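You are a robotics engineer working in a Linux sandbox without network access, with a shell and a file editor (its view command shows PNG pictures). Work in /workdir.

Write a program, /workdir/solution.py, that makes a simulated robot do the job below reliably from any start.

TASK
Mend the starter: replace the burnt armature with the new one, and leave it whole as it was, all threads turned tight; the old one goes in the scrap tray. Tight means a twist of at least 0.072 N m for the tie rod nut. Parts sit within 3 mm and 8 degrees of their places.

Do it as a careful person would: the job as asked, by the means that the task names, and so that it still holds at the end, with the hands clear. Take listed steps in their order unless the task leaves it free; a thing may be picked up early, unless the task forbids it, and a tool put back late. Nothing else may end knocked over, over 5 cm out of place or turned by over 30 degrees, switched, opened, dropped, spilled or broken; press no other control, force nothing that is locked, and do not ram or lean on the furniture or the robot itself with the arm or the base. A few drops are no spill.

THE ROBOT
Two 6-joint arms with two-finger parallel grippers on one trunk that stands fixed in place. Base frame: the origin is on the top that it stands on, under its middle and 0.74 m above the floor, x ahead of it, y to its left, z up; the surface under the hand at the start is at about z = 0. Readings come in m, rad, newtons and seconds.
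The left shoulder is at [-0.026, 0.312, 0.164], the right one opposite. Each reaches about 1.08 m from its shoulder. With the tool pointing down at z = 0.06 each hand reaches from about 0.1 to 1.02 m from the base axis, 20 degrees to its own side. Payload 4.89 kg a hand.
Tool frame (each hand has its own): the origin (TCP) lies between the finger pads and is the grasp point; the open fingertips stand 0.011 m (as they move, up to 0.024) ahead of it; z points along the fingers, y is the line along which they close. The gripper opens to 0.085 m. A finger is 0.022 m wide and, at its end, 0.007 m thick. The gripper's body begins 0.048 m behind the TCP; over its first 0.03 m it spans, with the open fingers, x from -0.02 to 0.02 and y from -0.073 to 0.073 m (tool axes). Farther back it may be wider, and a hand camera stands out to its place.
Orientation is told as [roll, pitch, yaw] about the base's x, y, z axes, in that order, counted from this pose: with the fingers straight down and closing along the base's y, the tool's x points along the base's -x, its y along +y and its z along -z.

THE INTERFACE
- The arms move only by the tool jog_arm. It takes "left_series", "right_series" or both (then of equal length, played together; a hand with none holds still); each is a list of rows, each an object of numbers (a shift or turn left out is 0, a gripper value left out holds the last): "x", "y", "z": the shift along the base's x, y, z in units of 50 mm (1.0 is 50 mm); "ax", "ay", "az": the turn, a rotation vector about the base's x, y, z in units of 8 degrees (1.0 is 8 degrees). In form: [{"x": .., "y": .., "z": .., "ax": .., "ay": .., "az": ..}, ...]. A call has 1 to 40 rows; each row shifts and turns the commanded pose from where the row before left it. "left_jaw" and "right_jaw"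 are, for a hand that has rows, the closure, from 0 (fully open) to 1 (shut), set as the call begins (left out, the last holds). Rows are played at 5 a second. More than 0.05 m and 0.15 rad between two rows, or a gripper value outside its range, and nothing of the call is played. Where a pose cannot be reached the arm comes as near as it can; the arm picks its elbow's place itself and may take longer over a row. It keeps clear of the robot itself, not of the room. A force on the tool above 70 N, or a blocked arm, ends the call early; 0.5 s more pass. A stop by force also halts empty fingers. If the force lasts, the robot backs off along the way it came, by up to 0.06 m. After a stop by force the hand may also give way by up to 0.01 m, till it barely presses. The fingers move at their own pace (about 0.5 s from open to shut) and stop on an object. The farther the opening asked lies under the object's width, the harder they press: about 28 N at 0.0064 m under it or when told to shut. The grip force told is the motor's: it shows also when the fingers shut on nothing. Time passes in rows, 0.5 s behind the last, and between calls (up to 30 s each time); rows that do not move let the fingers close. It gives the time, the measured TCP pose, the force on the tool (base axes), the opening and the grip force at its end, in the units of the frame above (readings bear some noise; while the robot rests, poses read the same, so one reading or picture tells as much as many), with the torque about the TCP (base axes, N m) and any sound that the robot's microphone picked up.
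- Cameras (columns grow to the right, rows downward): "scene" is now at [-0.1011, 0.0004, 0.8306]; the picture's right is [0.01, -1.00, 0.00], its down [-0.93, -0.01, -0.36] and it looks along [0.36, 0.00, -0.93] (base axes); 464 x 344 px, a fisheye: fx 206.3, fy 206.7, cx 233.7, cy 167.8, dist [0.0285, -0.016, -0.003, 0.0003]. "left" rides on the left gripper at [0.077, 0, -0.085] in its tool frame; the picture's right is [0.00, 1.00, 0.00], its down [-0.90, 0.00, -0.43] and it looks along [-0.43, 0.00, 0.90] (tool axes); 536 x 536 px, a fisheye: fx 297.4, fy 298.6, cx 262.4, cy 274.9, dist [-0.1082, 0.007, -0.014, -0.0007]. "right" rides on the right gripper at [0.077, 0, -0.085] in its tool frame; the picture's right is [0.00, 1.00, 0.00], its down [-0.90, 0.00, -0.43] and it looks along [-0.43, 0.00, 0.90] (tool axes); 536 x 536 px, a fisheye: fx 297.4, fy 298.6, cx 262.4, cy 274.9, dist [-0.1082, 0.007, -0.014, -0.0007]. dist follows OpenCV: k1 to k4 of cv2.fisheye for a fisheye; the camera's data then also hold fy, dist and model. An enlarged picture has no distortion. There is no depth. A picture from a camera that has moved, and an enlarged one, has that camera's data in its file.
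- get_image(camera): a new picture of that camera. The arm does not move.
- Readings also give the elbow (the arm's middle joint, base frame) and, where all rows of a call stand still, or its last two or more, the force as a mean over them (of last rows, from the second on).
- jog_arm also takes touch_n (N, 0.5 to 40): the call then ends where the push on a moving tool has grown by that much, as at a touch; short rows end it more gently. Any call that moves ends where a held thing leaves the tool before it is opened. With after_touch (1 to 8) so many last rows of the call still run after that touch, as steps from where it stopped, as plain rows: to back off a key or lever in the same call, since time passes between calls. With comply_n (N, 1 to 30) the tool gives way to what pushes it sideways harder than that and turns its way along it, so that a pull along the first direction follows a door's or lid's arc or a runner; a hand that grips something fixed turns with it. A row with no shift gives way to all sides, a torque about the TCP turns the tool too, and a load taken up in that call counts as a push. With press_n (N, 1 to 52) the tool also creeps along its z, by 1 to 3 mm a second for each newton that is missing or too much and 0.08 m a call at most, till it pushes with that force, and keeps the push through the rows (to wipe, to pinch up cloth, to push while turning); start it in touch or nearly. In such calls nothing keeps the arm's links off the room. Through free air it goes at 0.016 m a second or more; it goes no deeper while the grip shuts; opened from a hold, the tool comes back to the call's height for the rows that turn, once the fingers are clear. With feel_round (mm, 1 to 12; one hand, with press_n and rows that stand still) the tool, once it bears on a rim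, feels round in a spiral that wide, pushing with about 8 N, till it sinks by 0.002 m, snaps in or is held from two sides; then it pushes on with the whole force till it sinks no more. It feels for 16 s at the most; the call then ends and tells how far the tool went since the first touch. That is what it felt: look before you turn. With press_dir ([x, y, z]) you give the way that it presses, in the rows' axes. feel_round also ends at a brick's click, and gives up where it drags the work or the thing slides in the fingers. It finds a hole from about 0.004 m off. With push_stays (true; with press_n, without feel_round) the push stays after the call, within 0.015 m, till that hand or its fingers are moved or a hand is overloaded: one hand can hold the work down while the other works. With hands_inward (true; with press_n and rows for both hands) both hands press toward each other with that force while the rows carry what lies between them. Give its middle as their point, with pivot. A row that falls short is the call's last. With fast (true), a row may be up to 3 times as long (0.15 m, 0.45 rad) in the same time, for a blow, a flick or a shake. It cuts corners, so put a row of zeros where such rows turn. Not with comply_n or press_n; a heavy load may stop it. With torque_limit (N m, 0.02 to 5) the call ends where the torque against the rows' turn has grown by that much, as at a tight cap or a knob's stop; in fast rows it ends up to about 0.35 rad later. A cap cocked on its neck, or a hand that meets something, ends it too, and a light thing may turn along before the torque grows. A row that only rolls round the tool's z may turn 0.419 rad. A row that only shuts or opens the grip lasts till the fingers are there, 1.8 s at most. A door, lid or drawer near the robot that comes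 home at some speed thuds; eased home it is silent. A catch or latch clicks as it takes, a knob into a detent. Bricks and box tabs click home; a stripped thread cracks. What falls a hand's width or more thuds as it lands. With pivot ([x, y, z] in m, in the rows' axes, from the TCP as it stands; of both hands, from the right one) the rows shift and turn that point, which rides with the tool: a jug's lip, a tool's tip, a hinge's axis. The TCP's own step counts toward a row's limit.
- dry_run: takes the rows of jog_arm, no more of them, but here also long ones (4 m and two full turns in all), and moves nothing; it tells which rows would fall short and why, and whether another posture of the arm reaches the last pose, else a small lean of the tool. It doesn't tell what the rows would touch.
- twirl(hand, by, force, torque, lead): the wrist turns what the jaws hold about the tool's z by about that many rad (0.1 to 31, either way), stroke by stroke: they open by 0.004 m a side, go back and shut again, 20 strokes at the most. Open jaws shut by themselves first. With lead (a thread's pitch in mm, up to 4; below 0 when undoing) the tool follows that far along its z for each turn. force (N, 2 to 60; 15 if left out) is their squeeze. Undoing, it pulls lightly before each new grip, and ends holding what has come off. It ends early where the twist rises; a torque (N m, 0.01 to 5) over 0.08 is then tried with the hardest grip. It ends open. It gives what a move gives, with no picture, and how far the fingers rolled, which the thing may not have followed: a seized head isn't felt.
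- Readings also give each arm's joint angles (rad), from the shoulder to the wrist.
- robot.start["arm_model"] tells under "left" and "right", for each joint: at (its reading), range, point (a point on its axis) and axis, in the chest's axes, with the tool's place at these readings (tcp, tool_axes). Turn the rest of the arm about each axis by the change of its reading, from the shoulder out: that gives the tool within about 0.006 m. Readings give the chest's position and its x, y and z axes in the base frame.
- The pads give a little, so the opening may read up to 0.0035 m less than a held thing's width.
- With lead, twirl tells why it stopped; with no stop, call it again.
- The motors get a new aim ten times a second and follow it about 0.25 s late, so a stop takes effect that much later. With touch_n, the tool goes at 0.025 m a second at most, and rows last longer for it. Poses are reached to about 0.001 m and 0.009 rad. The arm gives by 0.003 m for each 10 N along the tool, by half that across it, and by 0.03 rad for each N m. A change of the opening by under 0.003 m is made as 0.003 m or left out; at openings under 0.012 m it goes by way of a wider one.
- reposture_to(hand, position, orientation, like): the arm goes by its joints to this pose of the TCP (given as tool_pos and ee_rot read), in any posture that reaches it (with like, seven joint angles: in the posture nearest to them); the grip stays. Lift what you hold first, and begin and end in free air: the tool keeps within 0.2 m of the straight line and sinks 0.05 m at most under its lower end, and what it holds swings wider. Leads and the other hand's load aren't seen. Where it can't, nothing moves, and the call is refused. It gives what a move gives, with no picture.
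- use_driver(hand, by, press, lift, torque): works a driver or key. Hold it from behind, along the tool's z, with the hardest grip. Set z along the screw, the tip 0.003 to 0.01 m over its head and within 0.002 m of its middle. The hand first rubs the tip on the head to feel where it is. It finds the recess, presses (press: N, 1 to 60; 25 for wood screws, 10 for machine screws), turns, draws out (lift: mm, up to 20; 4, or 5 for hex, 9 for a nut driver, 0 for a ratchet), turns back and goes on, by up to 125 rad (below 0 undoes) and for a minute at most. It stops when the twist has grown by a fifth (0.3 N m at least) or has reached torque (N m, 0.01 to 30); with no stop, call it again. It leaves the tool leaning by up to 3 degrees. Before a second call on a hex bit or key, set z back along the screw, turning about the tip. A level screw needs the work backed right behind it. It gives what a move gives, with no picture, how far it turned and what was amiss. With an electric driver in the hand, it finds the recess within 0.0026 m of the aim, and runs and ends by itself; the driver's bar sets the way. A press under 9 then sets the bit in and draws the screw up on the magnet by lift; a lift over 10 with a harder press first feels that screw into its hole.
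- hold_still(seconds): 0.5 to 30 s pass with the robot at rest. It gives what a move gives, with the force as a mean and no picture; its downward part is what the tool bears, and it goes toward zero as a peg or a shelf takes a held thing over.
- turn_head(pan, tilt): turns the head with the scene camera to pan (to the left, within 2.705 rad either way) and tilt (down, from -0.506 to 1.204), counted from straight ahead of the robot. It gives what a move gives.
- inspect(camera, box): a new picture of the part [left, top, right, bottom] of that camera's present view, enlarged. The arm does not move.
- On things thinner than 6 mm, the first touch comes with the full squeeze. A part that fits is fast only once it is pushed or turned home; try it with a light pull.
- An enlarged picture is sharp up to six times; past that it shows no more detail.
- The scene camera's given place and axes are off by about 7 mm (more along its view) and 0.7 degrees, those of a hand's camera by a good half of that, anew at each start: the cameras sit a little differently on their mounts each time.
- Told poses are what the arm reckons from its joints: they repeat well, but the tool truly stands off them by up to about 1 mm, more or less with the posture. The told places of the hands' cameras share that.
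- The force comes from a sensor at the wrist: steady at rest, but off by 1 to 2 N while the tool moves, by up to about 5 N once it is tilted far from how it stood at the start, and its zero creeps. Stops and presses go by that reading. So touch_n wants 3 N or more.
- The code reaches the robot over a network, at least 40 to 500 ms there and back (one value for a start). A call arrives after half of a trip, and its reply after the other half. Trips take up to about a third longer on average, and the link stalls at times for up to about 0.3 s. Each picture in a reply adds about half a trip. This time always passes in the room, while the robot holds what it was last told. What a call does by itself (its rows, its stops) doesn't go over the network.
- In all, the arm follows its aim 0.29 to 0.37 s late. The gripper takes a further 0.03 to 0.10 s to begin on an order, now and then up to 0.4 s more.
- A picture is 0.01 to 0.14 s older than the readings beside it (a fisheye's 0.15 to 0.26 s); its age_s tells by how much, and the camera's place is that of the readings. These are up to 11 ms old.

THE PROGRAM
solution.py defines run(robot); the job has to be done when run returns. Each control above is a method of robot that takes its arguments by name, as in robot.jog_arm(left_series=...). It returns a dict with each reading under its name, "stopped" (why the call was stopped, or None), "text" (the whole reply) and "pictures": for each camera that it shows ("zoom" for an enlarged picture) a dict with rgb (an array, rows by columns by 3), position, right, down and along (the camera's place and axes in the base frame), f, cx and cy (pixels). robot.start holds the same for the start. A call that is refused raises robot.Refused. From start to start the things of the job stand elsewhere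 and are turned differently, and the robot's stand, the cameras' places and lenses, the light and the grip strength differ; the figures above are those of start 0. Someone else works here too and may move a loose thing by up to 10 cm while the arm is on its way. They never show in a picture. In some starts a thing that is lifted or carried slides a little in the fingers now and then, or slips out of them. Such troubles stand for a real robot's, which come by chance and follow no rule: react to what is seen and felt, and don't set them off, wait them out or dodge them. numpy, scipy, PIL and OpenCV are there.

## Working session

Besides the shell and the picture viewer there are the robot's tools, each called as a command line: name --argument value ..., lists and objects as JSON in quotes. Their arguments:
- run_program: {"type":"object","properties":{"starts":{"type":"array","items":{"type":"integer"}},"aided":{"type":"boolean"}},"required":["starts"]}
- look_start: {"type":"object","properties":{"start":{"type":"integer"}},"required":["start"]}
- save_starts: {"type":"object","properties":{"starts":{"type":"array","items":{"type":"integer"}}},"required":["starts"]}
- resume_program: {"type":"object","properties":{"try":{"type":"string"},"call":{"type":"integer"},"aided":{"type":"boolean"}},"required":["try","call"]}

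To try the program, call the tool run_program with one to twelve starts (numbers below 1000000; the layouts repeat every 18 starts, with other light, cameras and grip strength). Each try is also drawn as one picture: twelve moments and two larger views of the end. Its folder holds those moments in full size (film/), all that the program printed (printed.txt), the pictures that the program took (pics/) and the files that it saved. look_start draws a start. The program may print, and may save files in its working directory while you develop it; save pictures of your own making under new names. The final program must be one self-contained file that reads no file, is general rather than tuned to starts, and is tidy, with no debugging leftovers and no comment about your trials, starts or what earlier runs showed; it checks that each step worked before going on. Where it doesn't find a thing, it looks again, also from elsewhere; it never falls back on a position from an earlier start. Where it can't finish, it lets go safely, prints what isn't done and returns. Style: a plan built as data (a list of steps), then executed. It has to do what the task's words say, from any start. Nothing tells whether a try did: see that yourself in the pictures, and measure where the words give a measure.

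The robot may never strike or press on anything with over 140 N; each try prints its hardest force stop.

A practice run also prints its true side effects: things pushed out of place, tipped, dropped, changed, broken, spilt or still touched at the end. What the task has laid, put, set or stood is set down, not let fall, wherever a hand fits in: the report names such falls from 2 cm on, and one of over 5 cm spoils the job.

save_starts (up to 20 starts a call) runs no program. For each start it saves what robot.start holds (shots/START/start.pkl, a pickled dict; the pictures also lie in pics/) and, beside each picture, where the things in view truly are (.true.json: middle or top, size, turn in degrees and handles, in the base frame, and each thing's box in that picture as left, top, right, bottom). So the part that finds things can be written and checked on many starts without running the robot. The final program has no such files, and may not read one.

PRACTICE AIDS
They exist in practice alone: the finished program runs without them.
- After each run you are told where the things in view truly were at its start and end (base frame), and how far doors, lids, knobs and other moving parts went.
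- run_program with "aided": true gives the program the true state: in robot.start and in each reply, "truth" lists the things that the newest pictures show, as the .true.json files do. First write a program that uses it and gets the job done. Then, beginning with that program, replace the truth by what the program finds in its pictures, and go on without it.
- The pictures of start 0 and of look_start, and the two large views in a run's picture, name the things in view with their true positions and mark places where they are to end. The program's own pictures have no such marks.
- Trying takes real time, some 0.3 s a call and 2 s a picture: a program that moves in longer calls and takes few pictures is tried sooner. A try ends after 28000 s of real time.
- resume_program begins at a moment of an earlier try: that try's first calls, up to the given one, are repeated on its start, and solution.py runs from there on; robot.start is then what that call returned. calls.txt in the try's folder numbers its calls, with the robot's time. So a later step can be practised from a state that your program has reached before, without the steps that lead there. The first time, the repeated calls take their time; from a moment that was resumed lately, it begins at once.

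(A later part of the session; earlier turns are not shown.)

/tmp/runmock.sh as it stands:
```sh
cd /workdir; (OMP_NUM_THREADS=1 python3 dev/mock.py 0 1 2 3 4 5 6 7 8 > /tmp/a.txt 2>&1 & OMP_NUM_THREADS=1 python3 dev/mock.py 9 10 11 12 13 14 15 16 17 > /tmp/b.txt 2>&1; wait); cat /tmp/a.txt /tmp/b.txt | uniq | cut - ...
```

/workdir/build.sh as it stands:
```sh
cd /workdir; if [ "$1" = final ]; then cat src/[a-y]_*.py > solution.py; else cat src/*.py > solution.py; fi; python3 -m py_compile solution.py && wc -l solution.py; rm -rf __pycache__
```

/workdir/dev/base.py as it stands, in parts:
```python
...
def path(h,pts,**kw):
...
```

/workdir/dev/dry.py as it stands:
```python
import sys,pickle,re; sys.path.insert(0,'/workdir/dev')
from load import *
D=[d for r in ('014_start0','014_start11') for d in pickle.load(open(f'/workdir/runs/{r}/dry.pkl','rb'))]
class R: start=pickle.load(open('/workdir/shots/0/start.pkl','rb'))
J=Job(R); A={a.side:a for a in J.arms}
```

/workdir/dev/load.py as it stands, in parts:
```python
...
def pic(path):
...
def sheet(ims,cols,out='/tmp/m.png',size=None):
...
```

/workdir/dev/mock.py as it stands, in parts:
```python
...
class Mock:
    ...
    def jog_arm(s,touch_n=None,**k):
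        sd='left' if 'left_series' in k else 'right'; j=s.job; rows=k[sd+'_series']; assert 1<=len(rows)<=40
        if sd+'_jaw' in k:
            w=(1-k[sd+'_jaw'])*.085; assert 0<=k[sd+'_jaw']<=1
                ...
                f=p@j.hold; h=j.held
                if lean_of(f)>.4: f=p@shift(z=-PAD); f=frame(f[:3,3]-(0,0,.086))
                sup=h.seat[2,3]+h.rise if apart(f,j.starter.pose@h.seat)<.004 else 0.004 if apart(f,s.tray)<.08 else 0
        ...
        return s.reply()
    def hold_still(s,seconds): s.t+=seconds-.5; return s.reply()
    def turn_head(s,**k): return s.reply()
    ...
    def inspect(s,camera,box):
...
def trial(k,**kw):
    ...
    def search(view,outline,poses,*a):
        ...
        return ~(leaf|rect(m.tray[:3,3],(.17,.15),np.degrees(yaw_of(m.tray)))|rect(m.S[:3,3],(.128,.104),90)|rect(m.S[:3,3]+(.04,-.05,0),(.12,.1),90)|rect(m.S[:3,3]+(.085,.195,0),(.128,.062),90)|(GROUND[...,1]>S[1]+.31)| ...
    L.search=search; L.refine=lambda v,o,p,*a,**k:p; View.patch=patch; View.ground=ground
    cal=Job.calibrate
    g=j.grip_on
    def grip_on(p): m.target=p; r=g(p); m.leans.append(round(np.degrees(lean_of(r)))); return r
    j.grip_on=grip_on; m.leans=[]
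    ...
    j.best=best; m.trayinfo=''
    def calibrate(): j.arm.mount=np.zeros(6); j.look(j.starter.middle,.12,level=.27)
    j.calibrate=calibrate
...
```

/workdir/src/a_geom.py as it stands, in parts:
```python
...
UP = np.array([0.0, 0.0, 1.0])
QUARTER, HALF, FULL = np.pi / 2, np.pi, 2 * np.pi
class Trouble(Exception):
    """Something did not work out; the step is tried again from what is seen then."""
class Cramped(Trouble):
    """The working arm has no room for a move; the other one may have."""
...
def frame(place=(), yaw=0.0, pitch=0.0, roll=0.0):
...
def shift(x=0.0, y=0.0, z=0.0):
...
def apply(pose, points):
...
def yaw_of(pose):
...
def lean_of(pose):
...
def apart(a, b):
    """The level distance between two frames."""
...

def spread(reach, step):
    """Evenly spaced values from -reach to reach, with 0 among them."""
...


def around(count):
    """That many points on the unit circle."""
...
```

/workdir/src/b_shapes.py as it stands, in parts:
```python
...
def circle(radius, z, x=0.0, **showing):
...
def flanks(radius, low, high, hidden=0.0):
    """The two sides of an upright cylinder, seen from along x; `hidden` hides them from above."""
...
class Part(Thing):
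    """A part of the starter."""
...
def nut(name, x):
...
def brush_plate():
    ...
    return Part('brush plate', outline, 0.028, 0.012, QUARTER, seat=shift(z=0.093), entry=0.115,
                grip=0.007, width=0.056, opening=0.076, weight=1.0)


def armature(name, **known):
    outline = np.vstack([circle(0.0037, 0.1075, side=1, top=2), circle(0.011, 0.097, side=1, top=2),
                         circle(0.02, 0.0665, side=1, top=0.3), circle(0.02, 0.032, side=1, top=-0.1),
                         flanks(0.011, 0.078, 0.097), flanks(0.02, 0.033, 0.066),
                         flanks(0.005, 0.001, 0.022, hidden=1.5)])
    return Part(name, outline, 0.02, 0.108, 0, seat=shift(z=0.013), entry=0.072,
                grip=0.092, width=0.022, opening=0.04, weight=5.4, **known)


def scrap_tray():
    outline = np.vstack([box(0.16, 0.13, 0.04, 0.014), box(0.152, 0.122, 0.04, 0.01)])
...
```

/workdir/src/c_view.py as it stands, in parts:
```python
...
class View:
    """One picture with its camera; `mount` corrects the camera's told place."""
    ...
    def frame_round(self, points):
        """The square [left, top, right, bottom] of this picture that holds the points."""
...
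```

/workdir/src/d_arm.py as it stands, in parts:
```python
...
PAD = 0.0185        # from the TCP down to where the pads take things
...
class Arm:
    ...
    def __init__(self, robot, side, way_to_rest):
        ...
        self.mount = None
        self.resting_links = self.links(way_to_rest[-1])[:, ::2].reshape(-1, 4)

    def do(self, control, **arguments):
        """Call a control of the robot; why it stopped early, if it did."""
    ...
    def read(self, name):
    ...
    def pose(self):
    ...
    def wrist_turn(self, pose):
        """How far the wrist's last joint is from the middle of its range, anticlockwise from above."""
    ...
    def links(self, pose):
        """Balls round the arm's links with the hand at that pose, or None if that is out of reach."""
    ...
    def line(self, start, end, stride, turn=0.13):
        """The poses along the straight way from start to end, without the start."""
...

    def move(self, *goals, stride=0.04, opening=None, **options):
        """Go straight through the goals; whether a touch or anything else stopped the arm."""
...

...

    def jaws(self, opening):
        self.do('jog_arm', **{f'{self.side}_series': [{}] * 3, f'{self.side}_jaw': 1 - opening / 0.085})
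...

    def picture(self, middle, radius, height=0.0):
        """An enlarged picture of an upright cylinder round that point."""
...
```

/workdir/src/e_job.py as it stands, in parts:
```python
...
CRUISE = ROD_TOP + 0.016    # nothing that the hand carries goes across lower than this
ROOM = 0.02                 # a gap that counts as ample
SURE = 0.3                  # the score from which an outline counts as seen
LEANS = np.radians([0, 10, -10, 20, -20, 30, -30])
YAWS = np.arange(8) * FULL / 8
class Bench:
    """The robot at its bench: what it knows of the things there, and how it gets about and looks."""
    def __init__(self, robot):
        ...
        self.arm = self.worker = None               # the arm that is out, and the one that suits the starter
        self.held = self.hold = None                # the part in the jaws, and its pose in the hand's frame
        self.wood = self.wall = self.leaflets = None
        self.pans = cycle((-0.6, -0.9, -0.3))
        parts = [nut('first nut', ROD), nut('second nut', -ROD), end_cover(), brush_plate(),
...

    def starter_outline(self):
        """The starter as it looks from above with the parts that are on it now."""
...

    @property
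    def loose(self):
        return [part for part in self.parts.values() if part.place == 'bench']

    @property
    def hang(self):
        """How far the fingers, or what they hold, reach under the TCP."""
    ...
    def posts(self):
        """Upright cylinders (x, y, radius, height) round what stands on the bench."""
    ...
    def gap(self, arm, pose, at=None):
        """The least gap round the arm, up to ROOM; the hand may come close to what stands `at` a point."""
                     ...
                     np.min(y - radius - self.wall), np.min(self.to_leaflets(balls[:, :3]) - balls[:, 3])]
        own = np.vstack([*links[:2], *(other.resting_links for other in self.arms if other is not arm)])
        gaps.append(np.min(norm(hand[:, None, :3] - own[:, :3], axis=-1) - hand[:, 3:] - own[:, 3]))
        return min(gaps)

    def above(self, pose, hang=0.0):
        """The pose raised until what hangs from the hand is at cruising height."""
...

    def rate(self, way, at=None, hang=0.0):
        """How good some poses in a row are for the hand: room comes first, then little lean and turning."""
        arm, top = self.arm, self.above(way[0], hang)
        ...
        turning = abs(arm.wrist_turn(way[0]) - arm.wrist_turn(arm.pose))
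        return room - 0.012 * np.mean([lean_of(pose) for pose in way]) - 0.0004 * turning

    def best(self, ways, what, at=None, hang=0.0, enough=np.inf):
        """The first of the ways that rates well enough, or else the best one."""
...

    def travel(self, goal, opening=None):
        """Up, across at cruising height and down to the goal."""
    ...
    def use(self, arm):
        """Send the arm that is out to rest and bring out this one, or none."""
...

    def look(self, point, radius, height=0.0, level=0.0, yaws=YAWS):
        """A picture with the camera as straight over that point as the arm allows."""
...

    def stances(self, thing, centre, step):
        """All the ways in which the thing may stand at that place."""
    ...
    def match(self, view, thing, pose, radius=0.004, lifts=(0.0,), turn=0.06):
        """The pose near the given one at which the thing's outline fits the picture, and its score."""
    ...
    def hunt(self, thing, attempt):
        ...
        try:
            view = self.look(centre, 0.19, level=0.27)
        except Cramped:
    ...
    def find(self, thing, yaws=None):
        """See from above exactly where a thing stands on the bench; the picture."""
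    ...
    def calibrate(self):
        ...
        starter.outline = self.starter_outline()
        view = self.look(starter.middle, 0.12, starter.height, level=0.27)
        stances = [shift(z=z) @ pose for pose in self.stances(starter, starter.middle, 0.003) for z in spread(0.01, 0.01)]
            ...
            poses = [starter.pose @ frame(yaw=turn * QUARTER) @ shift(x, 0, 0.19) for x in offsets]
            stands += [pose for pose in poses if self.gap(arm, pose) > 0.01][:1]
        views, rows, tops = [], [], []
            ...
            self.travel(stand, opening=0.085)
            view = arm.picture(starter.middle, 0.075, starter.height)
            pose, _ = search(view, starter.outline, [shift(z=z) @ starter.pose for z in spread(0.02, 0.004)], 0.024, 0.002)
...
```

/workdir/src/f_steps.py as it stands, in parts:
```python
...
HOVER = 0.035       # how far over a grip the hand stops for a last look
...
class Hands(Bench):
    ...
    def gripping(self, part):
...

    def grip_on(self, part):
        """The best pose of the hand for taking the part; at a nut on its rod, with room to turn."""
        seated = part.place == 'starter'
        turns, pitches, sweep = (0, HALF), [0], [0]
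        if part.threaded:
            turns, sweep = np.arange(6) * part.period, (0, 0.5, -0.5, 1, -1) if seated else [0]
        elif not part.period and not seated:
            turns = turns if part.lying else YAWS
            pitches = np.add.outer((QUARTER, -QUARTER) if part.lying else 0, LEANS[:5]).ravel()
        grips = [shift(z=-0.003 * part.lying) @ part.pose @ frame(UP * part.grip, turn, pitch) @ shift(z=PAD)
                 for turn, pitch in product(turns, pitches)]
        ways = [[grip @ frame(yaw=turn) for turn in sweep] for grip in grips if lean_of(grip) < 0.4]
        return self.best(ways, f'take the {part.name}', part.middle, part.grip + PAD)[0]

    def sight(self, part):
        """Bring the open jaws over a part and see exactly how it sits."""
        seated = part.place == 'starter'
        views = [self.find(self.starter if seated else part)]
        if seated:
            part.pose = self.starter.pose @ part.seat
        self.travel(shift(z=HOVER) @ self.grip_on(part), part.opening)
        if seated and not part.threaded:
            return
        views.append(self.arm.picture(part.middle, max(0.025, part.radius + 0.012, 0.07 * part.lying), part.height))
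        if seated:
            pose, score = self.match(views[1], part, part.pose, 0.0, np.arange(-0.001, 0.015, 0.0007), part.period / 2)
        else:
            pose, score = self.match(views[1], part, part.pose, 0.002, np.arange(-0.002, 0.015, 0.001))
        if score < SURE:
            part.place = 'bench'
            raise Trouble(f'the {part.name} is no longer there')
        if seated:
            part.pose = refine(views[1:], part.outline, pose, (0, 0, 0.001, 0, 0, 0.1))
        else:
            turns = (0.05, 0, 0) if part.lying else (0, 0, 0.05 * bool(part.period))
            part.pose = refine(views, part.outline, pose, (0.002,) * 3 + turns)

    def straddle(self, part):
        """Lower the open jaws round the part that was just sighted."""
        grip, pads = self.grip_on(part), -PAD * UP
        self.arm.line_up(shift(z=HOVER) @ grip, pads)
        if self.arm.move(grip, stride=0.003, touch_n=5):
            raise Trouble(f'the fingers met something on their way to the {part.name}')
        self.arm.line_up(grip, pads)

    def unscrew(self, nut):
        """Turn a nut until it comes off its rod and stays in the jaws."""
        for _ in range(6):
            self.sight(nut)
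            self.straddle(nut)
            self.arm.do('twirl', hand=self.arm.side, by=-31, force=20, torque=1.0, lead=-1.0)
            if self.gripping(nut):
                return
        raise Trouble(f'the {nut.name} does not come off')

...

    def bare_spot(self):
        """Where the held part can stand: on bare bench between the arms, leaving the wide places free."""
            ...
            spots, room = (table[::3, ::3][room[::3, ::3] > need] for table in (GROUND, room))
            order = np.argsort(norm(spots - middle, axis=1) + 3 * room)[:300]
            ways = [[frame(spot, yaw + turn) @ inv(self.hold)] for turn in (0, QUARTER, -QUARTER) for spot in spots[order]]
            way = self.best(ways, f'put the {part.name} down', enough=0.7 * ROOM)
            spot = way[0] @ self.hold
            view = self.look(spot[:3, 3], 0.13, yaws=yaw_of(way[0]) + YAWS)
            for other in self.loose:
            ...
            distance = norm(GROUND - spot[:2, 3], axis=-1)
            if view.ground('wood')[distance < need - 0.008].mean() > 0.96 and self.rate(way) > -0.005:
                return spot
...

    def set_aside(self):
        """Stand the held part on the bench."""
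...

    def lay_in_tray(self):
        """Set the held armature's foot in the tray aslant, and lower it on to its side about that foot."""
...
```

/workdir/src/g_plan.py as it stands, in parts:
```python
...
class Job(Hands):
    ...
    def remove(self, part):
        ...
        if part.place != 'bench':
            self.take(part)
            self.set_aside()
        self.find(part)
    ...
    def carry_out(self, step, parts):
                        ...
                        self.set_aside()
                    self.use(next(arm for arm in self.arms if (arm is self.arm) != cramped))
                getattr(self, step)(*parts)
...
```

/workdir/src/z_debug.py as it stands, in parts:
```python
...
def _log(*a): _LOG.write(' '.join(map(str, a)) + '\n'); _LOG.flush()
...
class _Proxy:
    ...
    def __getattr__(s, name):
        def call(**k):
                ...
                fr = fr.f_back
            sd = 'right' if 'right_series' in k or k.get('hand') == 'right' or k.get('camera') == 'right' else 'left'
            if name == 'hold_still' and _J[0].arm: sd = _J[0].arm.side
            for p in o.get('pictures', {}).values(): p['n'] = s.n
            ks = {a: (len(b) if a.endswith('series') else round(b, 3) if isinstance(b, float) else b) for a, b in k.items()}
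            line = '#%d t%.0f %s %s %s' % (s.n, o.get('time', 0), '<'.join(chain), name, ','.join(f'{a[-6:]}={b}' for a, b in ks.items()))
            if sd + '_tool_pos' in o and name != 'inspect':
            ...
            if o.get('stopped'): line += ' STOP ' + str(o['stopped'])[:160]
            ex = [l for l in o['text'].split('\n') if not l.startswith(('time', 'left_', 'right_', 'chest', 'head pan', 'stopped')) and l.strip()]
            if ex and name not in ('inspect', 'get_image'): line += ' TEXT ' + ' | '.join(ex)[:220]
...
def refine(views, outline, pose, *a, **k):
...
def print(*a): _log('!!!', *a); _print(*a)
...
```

```bash
cd /workdir && python3 - <<'EOF'
import re
def sub(f, a, b, n=1):
    s = open(f).read(); assert s.count(a) >= 1, (f, a); open(f, 'w').write(s.replace(a, b) if n == 0 else s.replace(a, b, n))
D='src/d_arm.py'
sub(D, """        self.resting_links = self.links(way_to_rest[-1])[:, ::2].reshape(-1, 4)
""", """        self.pedestal = np.array([(*self.shoulder[:2], z, radius) for z, radius in ((0.04, 0.085), (0.11, 0.07))])
        self.resting_links = np.vstack([*self.links(way_to_rest[-1])[:, ::2], self.pedestal])
""")
s=open(D).read()
a=s.index("    def move(self"); b=s.index("    def jaws(self")
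s=s[:a]+'''    def rows(self, goals, *steps):
        """The rows that lead straight through the goals."""
        poses = [self.pose]
        for goal in goals:
            poses += self.line(poses[-1], goal, *steps)
        rows = []
        for before, after in zip(poses, poses[1:]):
            turn = Rotation.from_matrix(after[:3, :3] @ before[:3, :3].T).as_rotvec()
            row = np.r_[(after - before)[:3, 3] / 0.05, turn / np.radians(8)]
            rows.append(dict(zip(('x', 'y', 'z', 'ax', 'ay', 'az'), row.tolist())))
        return rows

    def can_go(self, *goals):
        """Whether the robot finds the way through the goals in reach and clear of itself."""
        return 'short' not in self.robot.dry_run(**{f'{self.side}_series': self.rows(goals, 0.1, 0.6)})['text']

    def move(self, *goals, stride=0.04, opening=None, **options):
        """Go straight through the goals; whether a touch or anything else stopped the arm."""
        rows = self.rows(goals, stride)
        if opening is not None:
            options[f'{self.side}_jaw'] = 1 - opening / 0.085
        return any(self.do('jog_arm', **{f'{self.side}_series': rows[first:first + 40]}, **options)
                   for first in range(0, len(rows), 40))

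    def go(self, goal, **options):
        """A move that has to arrive."""
        if self.move(goal, **options) or norm((self.pose - goal)[:3, 3]) > 0.006:
            raise Trouble(f'the {self.side} arm did not get through: {self.reading["stopped"] or "out of reach"}')

    def at_height(self, z):
        """The hand's pose, straight above or below where it is."""
        return shift(z=z - self.pose[2, 3]) @ self.pose

    def line_up(self, goal, point):
        """Go to the goal, and correct until that point of the hand's frame is right at its place."""
        if not np.allclose(self.pose[:3, :3], goal[:3, :3], atol=0.008) or apart(self.pose, goal) > 0.002:
            self.go(goal)
        for slack in np.linspace(0.0004, 0.0008, 5):
            missing = apply(goal, point) - apply(self.pose, point)
            if norm(missing * (1, 1, 0.7)) < slack:
                return
            self.go(shift(*missing - missing.clip(-0.001, 0.001) / 3) @ self.pose)

'''+s[b:]
open(D,'w').write(s)

E='src/e_job.py'
sub(E, """        own = np.vstack([*links[:2], *(other.resting_links for other in self.arms if other is not arm)])
        gaps.append(np.min(norm(hand[:, None, :3] - own[:, :3], axis=-1) - hand[:, 3:] - own[:, 3]))
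        return min(gaps)
""", """        other = self.other(arm).resting_links
        gaps += [between(hand, np.vstack([*links[:2], arm.pedestal, other])) - SELF_GAP,
                 between(np.vstack(links[3:]), other) - SELF_GAP, np.min(hand[-3:, 2] - hand[-3:, 3]) - CLUTTER]
        return min(gaps)
""")
sub(E, """ROOM = 0.02                 # a gap that counts as ample
""", """CLUTTER = 0.03              # the height of the small things that lie about
ROOM = 0.02                 # a gap that counts as ample
SELF_GAP = 0.018            # what the robot keeps between its own parts
""")
sub(E, """    def starter_outline(self):""", """    def other(self, arm):
        return self.arms[arm is self.arms[0]]

    def starter_outline(self):""")
s=open(E).read()
a=s.index("    def best(self"); b=s.index("    def travel(self")
s=s[:a]+'''    def passable(self, way, hang=0.0):
        """Whether the robot itself agrees to some poses in a row, and to the way there."""
        stops = way[::-1][::1 + len(way) // 6][::-1]
        return self.arm.can_go(self.above(self.arm.pose), self.above(way[0], hang), way[0], *stops)

    def best(self, ways, what, at=None, hang=0.0, enough=np.inf):
        """The first of the passable ways that rates well enough, or else the best one."""
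        rates = np.full(len(ways), -1.0)
        for index, way in enumerate(ways):
            rate = self.rate(way, at, hang)
            if rate <= enough:
                rates[index] = rate
            elif self.passable(way, hang):
                return way
        for index in np.argsort(-rates)[:20]:
            if rates[index] > -0.008 and self.passable(ways[index], hang):
                return ways[index]
        raise Cramped(f'the {self.arm.side} arm has no room to {what}')

'''+s[b:]
open(E,'w').write(s)
sub(E, "if self.gap(arm, pose) > 0.01][:1]", "if self.gap(arm, pose) > 0.005 and self.passable([pose])][:1]")
sub(E, """        self.held = self.hold = None                # the part in the jaws, and its pose in the hand's frame
""", """        self.held = self.hold = None                # the part in the jaws, and its pose in the hand's frame
        self.awry = False                           # whether it sits too badly there to be worked with
""")
sub('src/a_geom.py', '''def spread(reach''', '''def between(some, others):
    """The least gap between two sets of balls (x, y, z, radius)."""
    return np.min(norm(some[:, None, :3] - others[:, :3], axis=-1) - some[:, 3:] - others[:, 3])


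def spread(reach''')
sub('src/g_plan.py', "self.use(next(arm for arm in self.arms if (arm is self.arm) != cramped))", "self.use(self.other(self.arm) if cramped else self.arm)")
EOF
cat > /tmp/t.py <<'EOF'
exec(open('/workdir/dev/dry.py').read())
rows=pickle.load(open('/tmp/rows.pkl','rb'))
J.starter.pose=frame((2,2)); J.wall=-5; J.leaflets=np.zeros((0,2)); J.parts['new armature'].pose=frame((2,2))
for s in('left','right'):
    g=np.array([J.gap(A[s],r[3]) for r in rows if r[0]==s]); ok=np.array([r[1]=='ok' for r in rows if r[0]==s])
    for lo,hi in((-1,-.008),(-.008,0),(0,.01),(.01,.0199),(.0199,1)): m=(g>=lo)&(g<hi); print(s,lo,hi,'ok',(ok&m).sum(),'bad',(~ok&m).sum())
EOF
python3 /tmp/t.py
```

```text
left -1 -0.008 ok 0 bad 100
left -0.008 0 ok 6 bad 24
left 0 0.01 ok 15 bad 12
left 0.01 0.0199 ok 25 bad 1
left 0.0199 1 ok 808 bad 9
right -1 -0.008 ok 0 bad 39
right -0.008 0 ok 5 bad 11
right 0 0.01 ok 11 bad 13
right 0.01 0.0199 ok 26 bad 3
right 0.0199 1 ok 869 bad 23
```

```bash
cd /workdir && python3 - <<'EOF'
def sub(f, a, b):
    s = open(f).read(); assert s.count(a) == 1, (f, a, s.count(a)); open(f, 'w').write(s.replace(a, b))
def span(f, a, b, new):
    s = open(f).read(); i = s.index(a); j = s.index(b, i); open(f, 'w').write(s[:i] + new + s[j:])
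F='src/f_steps.py'
span(F, "    def grip_on(self", "    def sight(self", '''    def grip_on(self, part):
        """The best pose of the hand for taking the part; at a nut on its rod, with room to turn.

        Over a lying armature the hand leans far back, so that it can stand it up afterwards.
        """
        seated = part.place == 'starter'
        turns, pitches, sweep = (0, HALF), [0], [0]
        if part.threaded:
            turns, sweep = np.arange(6) * part.period, (0, 0.5, -0.5, 1, -1) if seated else [0]
        elif part.lying:
            pitches = np.outer((-1, 1), np.radians([40, 50, 60, 75, 90])).ravel()
        elif not part.period and not seated:
            turns, pitches = YAWS, LEANS[:5]
        grips = [shift(z=-0.002 * part.lying) @ part.pose @ frame(UP * part.grip, turn, pitch) @ shift(z=PAD)
                 for pitch, turn in product(pitches, turns)]
        ways = [[grip @ frame(yaw=turn) for turn in sweep] for grip in grips if lean_of(grip) < 1]
        return self.best(ways, f'take the {part.name}', part.middle, part.grip + PAD, -0.003 if part.lying else np.inf)[0]

''')
span(F, "    def sight(self", "    def bare_spot(self", '''    def sight(self, part):
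        """Bring the open jaws over a part and see exactly how it sits; the grip that was chosen."""
        seated = part.place == 'starter'
        views = [self.find(self.starter if seated else part)]
        if seated:
            part.pose = self.starter.pose @ part.seat
        self.travel(shift(z=HOVER) @ self.grip_on(part), part.opening)
        if seated and not part.threaded:
            return
        views.append(self.arm.picture(part.middle, *part.extent))
        if seated:
            pose, score = self.match(views[1], part, part.pose, 0.0, np.arange(-0.001, 0.015, 0.0007), part.period / 2)
        else:
            pose, score = self.match(views[1], part, part.pose, 0.002, np.arange(-0.002, 0.015, 0.001))
        if score < SURE:
            part.place = 'bench'
            raise Trouble(f'the {part.name} is no longer there')
        if seated:
            part.pose = refine(views[1:], part.outline, pose, (0, 0, 0.001, 0, 0, 0.1))
            return
        turns = (0.05, 0, 0) if part.lying else (0, 0, 0.05 * bool(part.period))
        part.pose = refine(views, part.outline, pose, (0.002,) * 3 + turns)
        lift = part.pose[2, 3] - part.radius * part.lying
        if lift < 0.004:
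            part.pose = shift(z=-lift) @ part.pose

    def straddle(self, part):
        """Lower the open jaws round the part that was just sighted."""
        arm, grip = self.arm, self.grip_on(part)
        arm.line_up(shift(z=HOVER) @ grip, -PAD * UP)
        if arm.move(arm.at_height(grip[2, 3]), stride=0.003, touch_n=5):
            if arm.pose[2, 3] > grip[2, 3] + 0.002:
                raise Trouble(f'the fingers met something on their way to the {part.name}')
            grip[2, 3] = arm.pose[2, 3] + 0.0015
        arm.line_up(grip, -PAD * UP)

    def unscrew(self, nut):
        """Turn a nut until it comes off its rod and stays in the jaws."""
        for _ in range(6):
            self.sight(nut)
            self.straddle(nut)
            self.arm.do('twirl', hand=self.arm.side, by=-31, force=20, torque=1.0, lead=-1.0)
            if self.gripping(nut):
                nut.pose[2, 3] = self.arm.pose[2, 3] - PAD - nut.grip
                return
        raise Trouble(f'the {nut.name} does not come off')

    def take(self, part):
        """Get the part into the jaws and lift it clear."""
        if part is self.held:
            return
        arm, place = self.arm, part.place
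        if part.threaded and place == 'starter':
            self.unscrew(part)
        else:
            self.sight(part)
            self.straddle(part)
        arm.jaws(0)
        if not self.gripping(part):
            part.place = 'bench'
            raise Trouble(f'the jaws missed the {part.name}')
        start = arm.pose
        hold = inv(start) @ part.pose
        yaw = yaw_of(hold) if part.period >= QUARTER else 0
        self.hold = frame(hold[:3, 3] * (1, 0, 1), pitch=np.arctan2(hold[0, 2], hold[2, 2])) @ frame(yaw=yaw)
        self.held, self.awry, part.place = part, part.lying, 'hand'
        if arm.move(self.above(start), stride=0.004, touch_n=5 + part.weight) and self.gripping(part):
            arm.move(start, stride=0.002, touch_n=5 + part.weight)
            self.release(place)
            raise Trouble(f'the {part.name} sticks')
        self.check_hold()

    def take_well(self, part):
        """Take a part; if it sits badly in the jaws, stand it on the bench and take it anew."""
        self.take(part)
        if self.awry:
            self.set_aside()
            self.take(part)

    def check_hold(self):
        """See whether the held part has slid down in the jaws or, if it hangs aslant, swung in them."""
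        arm, part = self.arm, self.held
        pose, pads = arm.pose @ self.hold, arm.pose @ shift(z=-PAD)
        aslant = lean_of(self.hold) > 0.1 or (self.awry and not part.period)
        sag = np.arctan2(*(inv(arm.pose @ self.hold)[:3, 2])[::2]) if aslant else 0.0
        swings = np.arange(min(0, sag) - 0.3, max(0, sag) + 0.3, 0.03) if aslant else [0]
        swung = [pads @ frame(pitch=swing) @ inv(pads) @ pose for swing in swings]
        feet = np.array([each[:3, 3] for each in swung])
        view = arm.picture((feet.mean(0) + apply(pose, UP * part.height)) / 2, *part.extent_with(feet))
        if not self.gripping(part):
            raise Trouble(f'the {part.name} has left the jaws')
        poses = [shift(z=-slide) @ each for each, slide in product(swung, np.arange(0, 0.011, 0.0015))]
        found, score = search(view, part.outline, poses, 0.007 if aslant else 0.001, 0.001)
        if score > max(SURE, 1.15 * search(view, part.outline, [pose], 0.001, 0.001)[1]):
            if aslant:
                found = refine([view], part.outline, found, (0.002, 0.001, 0.002, 0, 0.03, 0))
            else:
                found = refine([view], part.outline, shift(z=(found - pose)[2, 3]) @ pose, (0, 0, 0.002, 0, 0, 0))
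            self.hold = inv(arm.pose) @ found
            self.awry |= aslant or -self.hold[2, 3] > PAD + part.grip + 0.003

    def lower(self, goal, start):
        """Bring the held part straight down from `start` over the goal till it bears; how far over it that is."""
        arm = self.arm
        arm.line_up(shift(z=start) @ goal, self.hold[:3, 3])
        arm.move(arm.at_height(goal[2, 3] - 0.008), stride=0.001, touch_n=4 + self.held.weight)
        if not self.gripping(self.held):
            raise Trouble(f'the {self.held.name} has left the jaws')
        return (arm.pose - goal)[2, 3]

    def release(self, place):
        """Open the jaws where the part has come to rest, and rise."""
        arm, part = self.arm, self.held
        pose = arm.pose @ self.hold
        part.pose, part.place, self.held = frame(pose[:2, 3], yaw_of(pose)), place, None
        arm.jaws(part.width + 0.01)
        arm.go(self.above(arm.pose), stride=0.01)

''')
span(F, "    def set_aside(self", "    def lay_in_tray(self", '''    def carry_over(self, place):
        """Carry the held part over that place; the hand's pose that will put it there."""
        self.travel(self.above(place @ inv(self.hold)))
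        self.check_hold()
        goal = place @ inv(self.hold)
        self.arm.line_up(self.above(goal), self.hold[:3, 3])
        return goal

    def set_aside(self):
        """Stand the held part on the bench."""
        spot = self.bare_spot()
        goal = self.carry_over(spot)
        if self.awry:
            goal = self.carry_over(spot)
        self.arm.go(shift(z=0.025) @ goal, stride=0.02)
        if self.lower(goal, 0.025) > 0.012:
            raise Trouble(f'something is under the {self.held.name}')
        self.release('bench')

    def insert(self):
        """Put the held part on its seat, feeling round a little where it does not go in at once."""
        arm, part, starter = self.arm, self.held, self.starter
        ways = [[starter.pose @ part.seat @ frame(yaw=turn) @ inv(self.hold)] for turn in (0, HALF)]
        goal = self.best(ways, f'put the {part.name} on', apply(starter.pose, part.seat[:3, 3]),
                         enough=ROOM / 2 if part.period >= QUARTER else np.inf)[0]
        seat = inv(starter.pose) @ goal @ self.hold
        self.find(starter, [yaw_of(goal)])
        goal, start = self.carry_over(starter.pose @ seat), part.entry - seat[2, 3]
        if self.awry:
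            raise Trouble(f'the {part.name} has slid in the jaws')
        if arm.move(arm.at_height(goal[2, 3] + start), stride=0.004, touch_n=4 + part.weight):
            raise Trouble(f'the {part.name} met something over the starter')
        for offset in ((0, 0), *(0.0009 * around(6)), *(0.0018 * around(8))):
            if self.lower(shift(*offset) @ goal, start) < part.rise + 0.002:
                return self.release('starter')
            arm.go(arm.at_height(goal[2, 3] + start), stride=0.004)
        self.awry = True
        raise Trouble(f'the {part.name} does not go home')

''')
G='src/g_plan.py'
sub(G, """            self.take(part)
            self.lay_in_tray()""", """            self.take_well(part)
            self.lay_in_tray()""")
sub(G, """            self.take(part)
            self.insert()""", """            self.take_well(part)
            self.insert()""")
EOF
grep -n "extent\|0.07 \*" src/*.py
```

```text
src/e_job.py:223:            view = self.look(thing.middle, max(0.045, thing.radius + 0.012, 0.07 * thing.lying), thing.height, yaws=yaws)
src/f_steps.py:43:        views.append(self.arm.picture(part.middle, *part.extent))
src/f_steps.py:122:        view = arm.picture((feet.mean(0) + apply(pose, UP * part.height)) / 2, *part.extent_with(feet))
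```

```bash
cd /workdir && python3 - <<'EOF'
def sub(f, a, b):
    s = open(f).read(); assert s.count(a) == 1, (f, a, s.count(a)); open(f, 'w').write(s.replace(a, b))
def span(f, a, b, new):
    s = open(f).read(); i = s.index(a); j = s.index(b, i) if b else len(s); open(f, 'w').write(s[:i] + new + s[j:])
F='src/f_steps.py'; E='src/e_job.py'; D='src/d_arm.py'; B='src/b_shapes.py'
span(D, "    def picture(self", None, '''    def picture(self, points, margin=0.012):
        """An enlarged picture of the points, with a level margin round them."""
        self.do('hold_still', seconds=0.5)
        self.whole_view.told = self.pose @ self.lens
        mount = self.whole_view.mount = np.zeros(6) if self.mount is None else self.mount
        cloud = np.vstack([np.add(points, (*margin * way, 0)) for way in around(12)])
        reply = self.robot.inspect(camera=self.side, box=self.whole_view.frame_round(cloud))
        return View(reply['pictures']['zoom'], mount)
''')
sub(B, '''    @property
    def lying(self):''', '''    @property
    def points(self):
        return apply(self.pose, self.outline[:, :3])

    @property
    def lying(self):''')
span(E, "    def look(self", "    def stances(self", '''    def look(self, points, margin=0.012, level=0.0, yaws=YAWS):
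        """A picture of the points, with the camera as straight over them as the arm allows."""
        level, middle = max(level, CRUISE + self.hang + 0.005), (np.min(points, 0) + np.max(points, 0)) / 2
        ways = [[frame(middle[:2], yaw, lean) @ shift(0.08, 0, level / np.cos(lean) + 0.08 * np.tan(lean))]
                for yaw, lean in product(yaws, LEANS)]
        self.travel(self.best(ways, 'look there')[0])
        return self.arm.picture(points, margin)

''')
sub(E, "self.look(centre, 0.19, level=0.27)", "self.look([centre], 0.19, level=0.27)")
sub(E, "self.look(thing.middle, max(0.045, thing.radius + 0.012, 0.07 * thing.lying), thing.height, yaws=yaws)", "self.look(thing.points, 0.016, yaws=yaws)")
sub(E, "self.look(starter.middle, 0.12, starter.height, level=0.27)", "self.look(starter.points, 0.06, level=0.27)")
sub(E, "arm.picture(starter.middle, 0.075, starter.height)", "arm.picture(starter.points, 0.025)")
sub(F, "self.arm.picture(part.middle, *part.extent)", "self.arm.picture(part.points, 0.016)")
sub(F, "self.look(spot[:3, 3], 0.13,", "self.look([spot[:3, 3]], 0.13,")
sub(F, "see exactly how it sits; the grip that was chosen.", "see exactly how it sits.")
sub(F, "        sag = np.arctan2(*(inv(arm.pose @ self.hold)[:3, 2])[::2]) if aslant else 0.0\n", "        sag = np.arctan2(pose[2, 0], pose[2, 2])\n")
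sub(F, """        feet = np.array([each[:3, 3] for each in swung])
        view = arm.picture((feet.mean(0) + apply(pose, UP * part.height)) / 2, *part.extent_with(feet))
""", """        view = arm.picture(np.vstack([apply(each, part.outline[::9, :3]) for each in swung]))
""")
span(B, "def armature(name", "def scrap_tray", '''def armature(name, **known):
    outline = np.vstack([circle(0.0032, 0.108, top=1), circle(0.011, 0.097, side=1, top=2),
                         circle(0.02, 0.0665, side=1, top=0.3), circle(0.02, 0.032, side=1, top=-0.1),
                         flanks(0.0111, 0.078, 0.097), flanks(0.0204, 0.033, 0.066),
                         flanks(0.005, 0.001, 0.022, hidden=1.5)])
    return Part(name, outline, 0.02, 0.108, 0, seat=shift(z=0.013), entry=0.072,
                grip=0.092, width=0.022, opening=0.04, weight=5.4, **known)


''')
sub(B, "grip=0.007, width=0.056", "grip=0.0065, width=0.056")
sub('dev/mock.py', "    def hold_still(", "    def dry_run(s,**k):\n        rows=list(k.values())[0]; assert len(rows)<=40,len(rows)\n        assert sum(norm([r[a] for a in 'xyz']) for r in rows)*.05<4 and sum(norm([r['a'+a] for a in 'xyz']) for r in rows)*8<720\n        s.t+=.3; return {'text':'ok'}\n    def hold_still(")
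sub('dev/mock.py', "j.look(j.starter.middle,.12,level=.27)", "j.look(j.starter.points,.06,level=.27)")
sub('src/z_debug.py', "            if name == 'hold_still' and", "            if name == 'dry_run':\n                if 'short' in o['text']: _log('   DRY', chain[-1], o['text'][:130])\n                return o\n            if name == 'hold_still' and")
sub('src/z_debug.py', "'<'.join(chain)", "'<'.join(c for c in chain if c[0] != '<')")
sub('src/z_debug.py', "sd = 'right' if 'right_series'", "sd = 'right' if 'right_series'")
sub('src/z_debug.py', "if l.strip()]" if False else "and l.strip()]", "and l.strip() and 'joints allow' not in l]")
EOF
bash build.sh && bash /tmp/runmock.sh
```

```text
1256 solution.py
0 OK left synth sim 1313 cpu 9 lean 0 tray rate 16.2 lean 30-0 hd 60 [(-0.04, 0.09), (-0.04, 0.13), (-0.12, 0.11), (-0.03, 0.19)]  
1 OK left real sim 1326 cpu 9 lean 0 tray rate 16.1 lean 30-0 hd 68 [(-0.04, 0.1), (-0.04, 0.13), (-0.11, 0.12), (-0.03, 0.19)]  
2 OK left real sim 1312 cpu 8 lean 0 tray rate 16.8 lean 30-0 hd 96 [(-0.04, 0.09), (-0.04, 0.13), (-0.12, 0.11), (-0.03, 0.19)]  
3 OK left real sim 1315 cpu 9 lean 0 tray rate 16.2 lean 30-0 hd 52 [(0.04, 0.11), (-0.02, 0.23), (-0.14, 0.06), (0.12, 0.07)]  
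4 OK left real sim 1354 cpu 9 lean 0 tray rate 10.6 lean 42-24 hd 72 [(-0.02, 0.16), (-0.05, 0.15), (-0.06, 0.22), (-0.15, 0.16)]  
5 OK right real sim 1320 cpu 9 lean 0 tray rate 16.7 lean 30-0 hd 58 [(0.03, 0.16), (-0.05, 0.09), (-0.05, 0.16), (-0.02, 0.26)] ['starter motor leaflet'] 
6 OK left real sim 1315 cpu 8 lean 0 tray rate 16.8 lean 30-0 hd 86 [(0.04, 0.09), (0.04, 0.13), (-0.02, 0.23), (-0.18, 0.07)]  
7 OK left real sim 1317 cpu 8 lean 0 tray rate 15.0 lean 30-0 hd 89 [(-0.04, 0.09), (-0.04, 0.13), (-0.11, 0.12), (-0.03, 0.19)]  
fit: the left arm has no room to put the new armature down
8 FAIL ('fit', 'new armature') left real sim 670 cpu 33 lean 15 tray rate 15.7 lean 30-0 hd 119 [(-0.05, 0.22), (0.02, 0.22), (-0.13, 0.08), (-0.12, 0.19)]  
9 OK left real sim 1314 cpu 8 lean 0 tray rate 16.2 lean 30-0 hd 61 [(-0.03, 0.11), (-0.03, 0.14), (-0.1, 0.12), (-0.04, 0.2)] ['scrap tray'] 
10 OK left real sim 1328 cpu 9 lean 0 tray rate 12.9 lean 42-24 hd 65 [(-0.06, 0.14), (0.03, 0.23), (-0.06, 0.21), (0.13, 0.05)]  
remove: the left arm has no room to put the end cover down
11 FAIL ('remove', 'end cover') left synth sim 515 cpu 21 lean 0  [(0.02, 0.16), (-0.02, 0.14)]  
12 OK left real sim 1310 cpu 8 lean 0 tray rate 15.4 lean 30-0 hd 63 [(-0.02, 0.11), (-0.02, 0.14), (-0.09, 0.18), (0.13, 0.05)]  
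13 OK left synth sim 1314 cpu 8 lean 0 tray rate 16.8 lean 30-0 hd 83 [(-0.09, 0.07), (-0.05, 0.2), (-0.13, 0.14), (-0.13, 0.01)]  
14 OK left synth sim 1316 cpu 8 lean 0 tray rate 16.8 lean 30-0 hd 86 [(-0.04, 0.09), (-0.04, 0.13), (-0.12, 0.14), (-0.01, 0.19)]  
15 OK left synth sim 1329 cpu 8 lean 10 tray rate 15.5 lean 30-12 hd 82 [(0.02, 0.16), (-0.02, 0.15), (-0.09, 0.16), (-0.03, 0.24)]  
16 OK right real sim 1344 cpu 9 lean 0 tray rate 16.8 lean 30-0 hd 96 [(-0.04, 0.2), (-0.04, 0.23), (-0.14, 0.25), (-0.2, 0.33)] ['starter motor leaflet'] {('remove', 'brush plate'): ('right', np.float64(0.001), array([ 0.16, -0.29,  0.19]))}
17 OK left synth sim 1311 cpu 8 lean 0 tray rate 16.7 lean 30-0 hd 63 [(-0.04, 0.09), (-0.04, 0.13), (-0.11, 0.11), (-0.03, 0.19)]  
```

```bash
cd /workdir && ls runs/012_start11/pics | head -12; python3 - <<'EOF'
s=open('/workdir/dev/mock.py').read()
a=s.index("    ov=glob"); b=s.index("\n",a)
s=s[:a]+"    ov=[f for f in sorted(glob.glob('/workdir/runs/*/pics/007_zoom.png')) if int(f.split('/')[3].split('start')[1])%18==k and int(f.split('/')[3][:3]) in (10,12,*range(16,999))][::-1]"+s[b:]
open('/workdir/dev/mock.py','w').write(s)
EOF
cat > /tmp/t.py <<'EOF'
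import sys; sys.path.insert(0,'/workdir/dev')
import mock as M
from load import *
b=Bench.best
def best(self,ways,what,at=None,hang=0,enough=np.inf):
    if 'new armature' in what:
        print(what,len(ways))
        for w in ways[:10]: print((w[0][:3,3]*1e3).round(),np.degrees([yaw_of(w[0]),lean_of(w[0])]).round(),'rate %.1f gap %.1f'%(1e3*self.rate(w,at,hang),1e3*self.gap(self.arm,w[0],at)),self.arm.links(w[0]) is None,round(self.arm.wrist_turn(w[0]),2))
    return b(self,ways,what,at,hang,enough)
Bench.best=best
M.trial(11); M.trial(8)
EOF
python3 /tmp/t.py 2>&1 | head -50
```

```text
000_left.json
000_left.png
000_right.json
000_right.png
000_scene.json
000_scene.png
006_scene.json
006_scene.png
007_zoom.json
007_zoom.png
011_zoom.json
011_zoom.png
take the new armature 40
[ 173. -151.  110.] [-0.  0.] rate 19.7 gap 20.0 False 1.14
[ 173. -151.  110.] [45.  0.] rate 19.9 gap 20.0 False 1.93
[ 173. -151.  110.] [90.  0.] rate 19.6 gap 20.0 False 2.71
[ 173. -151.  110.] [135.   0.] rate 18.2 gap 20.0 False -2.78
[ 173. -151.  110.] [180.   0.] rate 18.5 gap 20.0 False -2.0
[ 173. -151.  110.] [-135.    0.] rate 18.8 gap 20.0 False -1.21
[ 173. -151.  110.] [-90.   0.] rate 19.1 gap 20.0 False -0.43
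[ 173. -151.  110.] [-45.   0.] rate 19.4 gap 20.0 False 0.36
[ 176. -151.  110.] [-0. 10.] rate 17.6 gap 20.0 False 1.07
[ 175. -149.  110.] [45. 10.] rate 17.9 gap 20.0 False 1.85
take the new armature 40
[ 173. -151.  110.] [-0.  0.] rate 19.7 gap 20.0 False 1.14
[ 173. -151.  110.] [45.  0.] rate 20.0 gap 20.0 False 1.93
[ 173. -151.  110.] [90.  0.] rate 19.7 gap 20.0 False 2.71
[ 173. -151.  110.] [135.   0.] rate 18.1 gap 20.0 False -2.78
[ 173. -151.  110.] [180.   0.] rate 18.4 gap 20.0 False -2.0
[ 173. -151.  110.] [-135.    0.] rate 18.7 gap 20.0 False -1.21
[ 173. -151.  110.] [-90.   0.] rate 19.1 gap 20.0 False -0.43
[ 173. -151.  110.] [-45.   0.] rate 19.4 gap 20.0 False 0.36
[ 176. -151.  110.] [-0. 10.] rate 17.6 gap 20.0 False 1.07
[ 175. -149.  110.] [45. 10.] rate 17.9 gap 20.0 False 1.85
put the new armature on 2
[ 255. -385.  124.] [90.  0.] rate 19.7 gap 20.0 False 2.74
[ 255. -385.  124.] [-90.   0.] rate 19.1 gap 20.0 False -0.4
11 OK left real sim 1336 cpu 9 lean 0 tray rate 4.5 lean 42-24 hd 76 [(0.03, 0.12), (0.03, 0.2), (-0.09, 0.11), (0.12, 0.08)]  
take the new armature 10
[ 283. -145.   30.] [180.  50.] rate -14.3 gap -2.1 False -1.88
[ 285. -145.   32.] [180.  40.] rate -10.7 gap -0.5 False -1.93
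[ 288. -145.   34.] [180.  30.] rate -6.7 gap 1.4 False -1.99
[ 292. -145.   36.] [180.  15.] rate -0.4 gap 4.6 False -2.09
[ 297. -145.   37.] [180.   0.] rate 6.0 gap 7.8 False -2.19
[ 283. -145.   30.] [-0. 50.] rate -32.2 gap -21.3 False 1.27
[ 285. -145.   32.] [-0. 40.] rate -9.4 gap -0.5 False 1.21
[ 288. -145.   34.] [-0. 30.] rate -5.4 gap 1.4 False 1.15
[ 292. -145.   36.] [-0. 15.] rate 0.9 gap 4.6 False 1.05
[ 297. -145.   37.] [-0.  0.] rate 7.3 gap 7.8 False 0.95
take the new armature 10
[ 283. -145.   30.] [180.  50.] rate -12.7 gap -2.1 False -1.88
[ 285. -145.   32.] [180.  40.] rate -9.0 gap -0.5 False -1.93
[ 288. -145.   34.] [180.  30.] rate -4.9 gap 1.4 False -1.99
[ 292. -145.   36.] [180.  15.] rate 1.4 gap 4.6 False -2.09
[ 297. -145.   37.] [180.   0.] rate 7.8 gap 7.8 False -2.19
[ 283. -145.   30.] [-0. 50.] rate -33.1 gap -21.3 False 1.27
[ 285. -145.   32.] [-0. 40.] rate -10.2 gap -0.5 False 1.21
[ 288. -145.   34.] [-0. 30.] rate -6.2 gap 1.4 False 1.15
[ 292. -145.   36.] [-0. 15.] rate 0.2 gap 4.6 False 1.05
[ 297. -145.   37.] [-0.  0.] rate 6.6 gap 7.8 False 0.95
put the new armature down 900
[352. -94.  97.] [-180.   75.] rate -23.7 gap -7.8 False -2.55
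```

```bash
cd /workdir && cat > /tmp/t.py <<'EOF'
import sys; sys.path.insert(0,'/workdir/dev')
import mock as M
from load import *
b=Bench.best
def best(self,ways,what,at=None,hang=0,enough=np.inf):
    if 'take the new armature' in what:
        print(self.posts()*1e3, at); sys.exit()
    return b(self,ways,what,at,hang,enough)
Bench.best=best
M.trial(8)
EOF
python3 /tmp/t.py 2>&1 | head -50; python3 -c "
import sys; sys.path.insert(0,'/workdir/dev')
from load import *
v=View(pic('/workdir/runs/012_start8/pics/007_zoom.png')); w=View(pic('/workdir/runs/012_start11/pics/007_zoom.png'))
sheet([v.rgb.astype(np.uint8),w.rgb.astype(np.uint8)],2,size=600)"
```

```text
[[ 355.  -285.    30.   132. ]
 [ 355.  -246.    10.   141. ]
 [ 355.  -324.    10.   141. ]
 [ 300.   -70.     9.2   12. ]
 [ 372.   -70.     9.2   12. ]
 [ 228.  -202.    51.7   27. ]
 [ 240.   -94.    29.2   12. ]
 [ 335.  -145.    54.    40. ]] [ 0.34 -0.14  0.02]
```

```bash
cd /workdir && python3 - <<'EOF'
def sub(f, a, b):
    s = open(f).read(); assert s.count(a) == 1, (f, a, s.count(a)); open(f, 'w').write(s.replace(a, b))
F='src/f_steps.py'; E='src/e_job.py'
sub(E, '''    def rate(self, way, at=None, hang=0.0):
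        """How good some poses in a row are for the hand: room comes first, then little lean and turning."""''',
'''    def rate(self, way, at=None, hang=0.0, lean=0.0):
        """How good some poses in a row are for the hand: room comes first, then that lean and little turning."""''')
sub(E, "0.012 * np.mean([lean_of(pose) for pose in way])", "0.012 * np.mean([abs(lean_of(pose) - lean) for pose in way])")
sub(E, "def best(self, ways, what, at=None, hang=0.0, enough=np.inf):", "def best(self, ways, what, at=None, hang=0.0, lean=0.0, enough=np.inf):")
sub(E, "rate = self.rate(way, at, hang)", "rate = self.rate(way, at, hang, lean)")
sub(F, "part.grip + PAD, -0.003 if part.lying else np.inf)[0]", "part.grip + PAD, lean=2 * part.lying)[0]")
sub(F, "            pitches = np.outer((-1, 1), np.radians([40, 50, 60, 75, 90])).ravel()", "            pitches = np.outer((-1, 1), np.radians([40, 50, 60, 75, 90])).ravel()")
sub(F, "lean=2 * part.lying", "lean=0.9 * part.lying")
sub(F, "            order = np.argsort(norm(spots - middle, axis=1) + 3 * room)[:300]\n",
"""            crowding = sum((0.14 - norm(spots - other.middle[:2], axis=1)).clip(0) for other in self.loose if other.colour)
            order = np.argsort(norm(spots - middle, axis=1) + 3 * room + 3 * crowding)[:200]
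""")
sub(F, "for turn in (0, QUARTER, -QUARTER) for spot in spots[order]]", "for spot in spots[order] for turn in turns]")
sub(F, "        for _ in range(6):\n            room = distance", "        turns, lean = (0, QUARTER, -QUARTER, HALF), lean_of(self.hold)\n        for _ in range(6):\n            room = distance")
sub(F, "down', enough=0.7 * ROOM)", "down', lean=lean, enough=0.7 * ROOM)")
sub(F, "self.rate(way) > -0.005", "self.rate(way, lean=lean) > -0.008")
sub('dev/mock.py', "m.target=p; r=g(p)", "m.target=p; r=g(p)")
sub('dev/mock.py', "lambda v,o,p,*a,**k:p;", "lambda v,o,p,*a,**k:p;")
sub('dev/mock.py', "if lean_of(f)>.4: f=", "if lean_of(f)>.4 and h.name[0]=='b': f=")
EOF
bash build.sh && bash /tmp/runmock.sh
```

```text
1258 solution.py
0 OK left real sim 1319 cpu 8 lean 0 tray rate 16.2 lean 30-0 hd 60 [(-0.04, 0.09), (-0.04, 0.13), (-0.12, 0.11), (0.02, 0.14)]  
1 OK left real sim 1326 cpu 8 lean 0 tray rate 16.1 lean 30-0 hd 68 [(-0.04, 0.1), (-0.04, 0.13), (-0.11, 0.12), (-0.03, 0.19)]  
2 OK left real sim 1312 cpu 8 lean 0 tray rate 16.8 lean 30-0 hd 96 [(-0.04, 0.09), (-0.04, 0.13), (-0.12, 0.11), (-0.03, 0.19)]  
3 OK left real sim 1340 cpu 9 lean 0 tray rate 16.2 lean 30-0 hd 52 [(-0.1, 0.01), (0.07, 0.09), (-0.16, 0.06), (-0.11, -0.05)]  
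4 OK left real sim 1367 cpu 8 lean 0 tray rate 10.6 lean 42-24 hd 72 [(-0.05, 0.09), (-0.06, 0.12), (-0.08, 0.2), (-0.14, 0.11)]  
5 OK right real sim 1324 cpu 8 lean 0 tray rate 16.7 lean 30-0 hd 58 [(-0.05, 0.09), (-0.05, 0.12), (-0.04, 0.2), (-0.14, 0.16)] ['starter motor leaflet'] 
6 OK left real sim 1315 cpu 8 lean 0 tray rate 16.8 lean 30-0 hd 86 [(0.06, 0.11), (0.05, 0.17), (-0.14, -0.0), (0.02, 0.23)]  
7 OK left real sim 1320 cpu 8 lean 0 tray rate 15.0 lean 30-0 hd 89 [(-0.02, 0.11), (-0.02, 0.14), (-0.09, 0.15), (0.01, 0.2)]  
fit: the new armature is not to be seen
8 FAIL ('fit', 'new armature') left real sim 842 cpu 13 lean 30 tray rate 15.7 lean 30-0 hd 119 [(-0.1, 0.02), (-0.14, 0.05), (-0.16, 0.12), (0.11, 0.08)]  
9 OK left real sim 1314 cpu 8 lean 0 tray rate 16.2 lean 30-0 hd 61 [(-0.03, 0.11), (-0.03, 0.14), (-0.1, 0.12), (-0.04, 0.2)] ['scrap tray'] 
10 OK left real sim 1358 cpu 8 lean 0 tray rate 12.9 lean 42-24 hd 65 [(-0.03, 0.29), (-0.02, 0.26), (-0.09, 0.23), (-0.12, 0.14)]  
11 OK left real sim 1361 cpu 9 lean 0 tray rate 4.5 lean 42-24 hd 76 [(0.03, 0.12), (-0.05, 0.09), (-0.14, 0.11), (0.12, 0.08)]  
12 OK left real sim 1310 cpu 8 lean 0 tray rate 15.4 lean 30-0 hd 63 [(0.01, 0.11), (-0.0, 0.14), (-0.06, 0.19), (0.13, 0.05)]  
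13 OK left synth sim 1336 cpu 8 lean 0 tray rate 16.8 lean 30-0 hd 83 [(-0.1, 0.02), (-0.12, 0.06), (-0.14, 0.13), (-0.18, 0.03)]  
14 OK left synth sim 1333 cpu 8 lean 0 tray rate 16.8 lean 30-0 hd 86 [(0.03, 0.13), (-0.01, 0.14), (-0.08, 0.17), (-0.02, 0.25)]  
15 OK left synth sim 1335 cpu 8 lean 10 tray rate 15.5 lean 30-12 hd 82 [(0.02, 0.16), (-0.02, 0.15), (-0.09, 0.16), (-0.0, 0.22)]  
16 OK right real sim 1329 cpu 9 lean 0 tray rate 16.8 lean 30-0 hd 68 [(-0.05, 0.28), (-0.06, 0.25), (-0.15, 0.25), (0.02, 0.25)] ['starter motor leaflet'] 
17 OK left synth sim 1311 cpu 8 lean 0 tray rate 16.7 lean 30-0 hd 63 [(-0.04, 0.09), (-0.04, 0.13), (-0.11, 0.11), (-0.03, 0.19)]  
```

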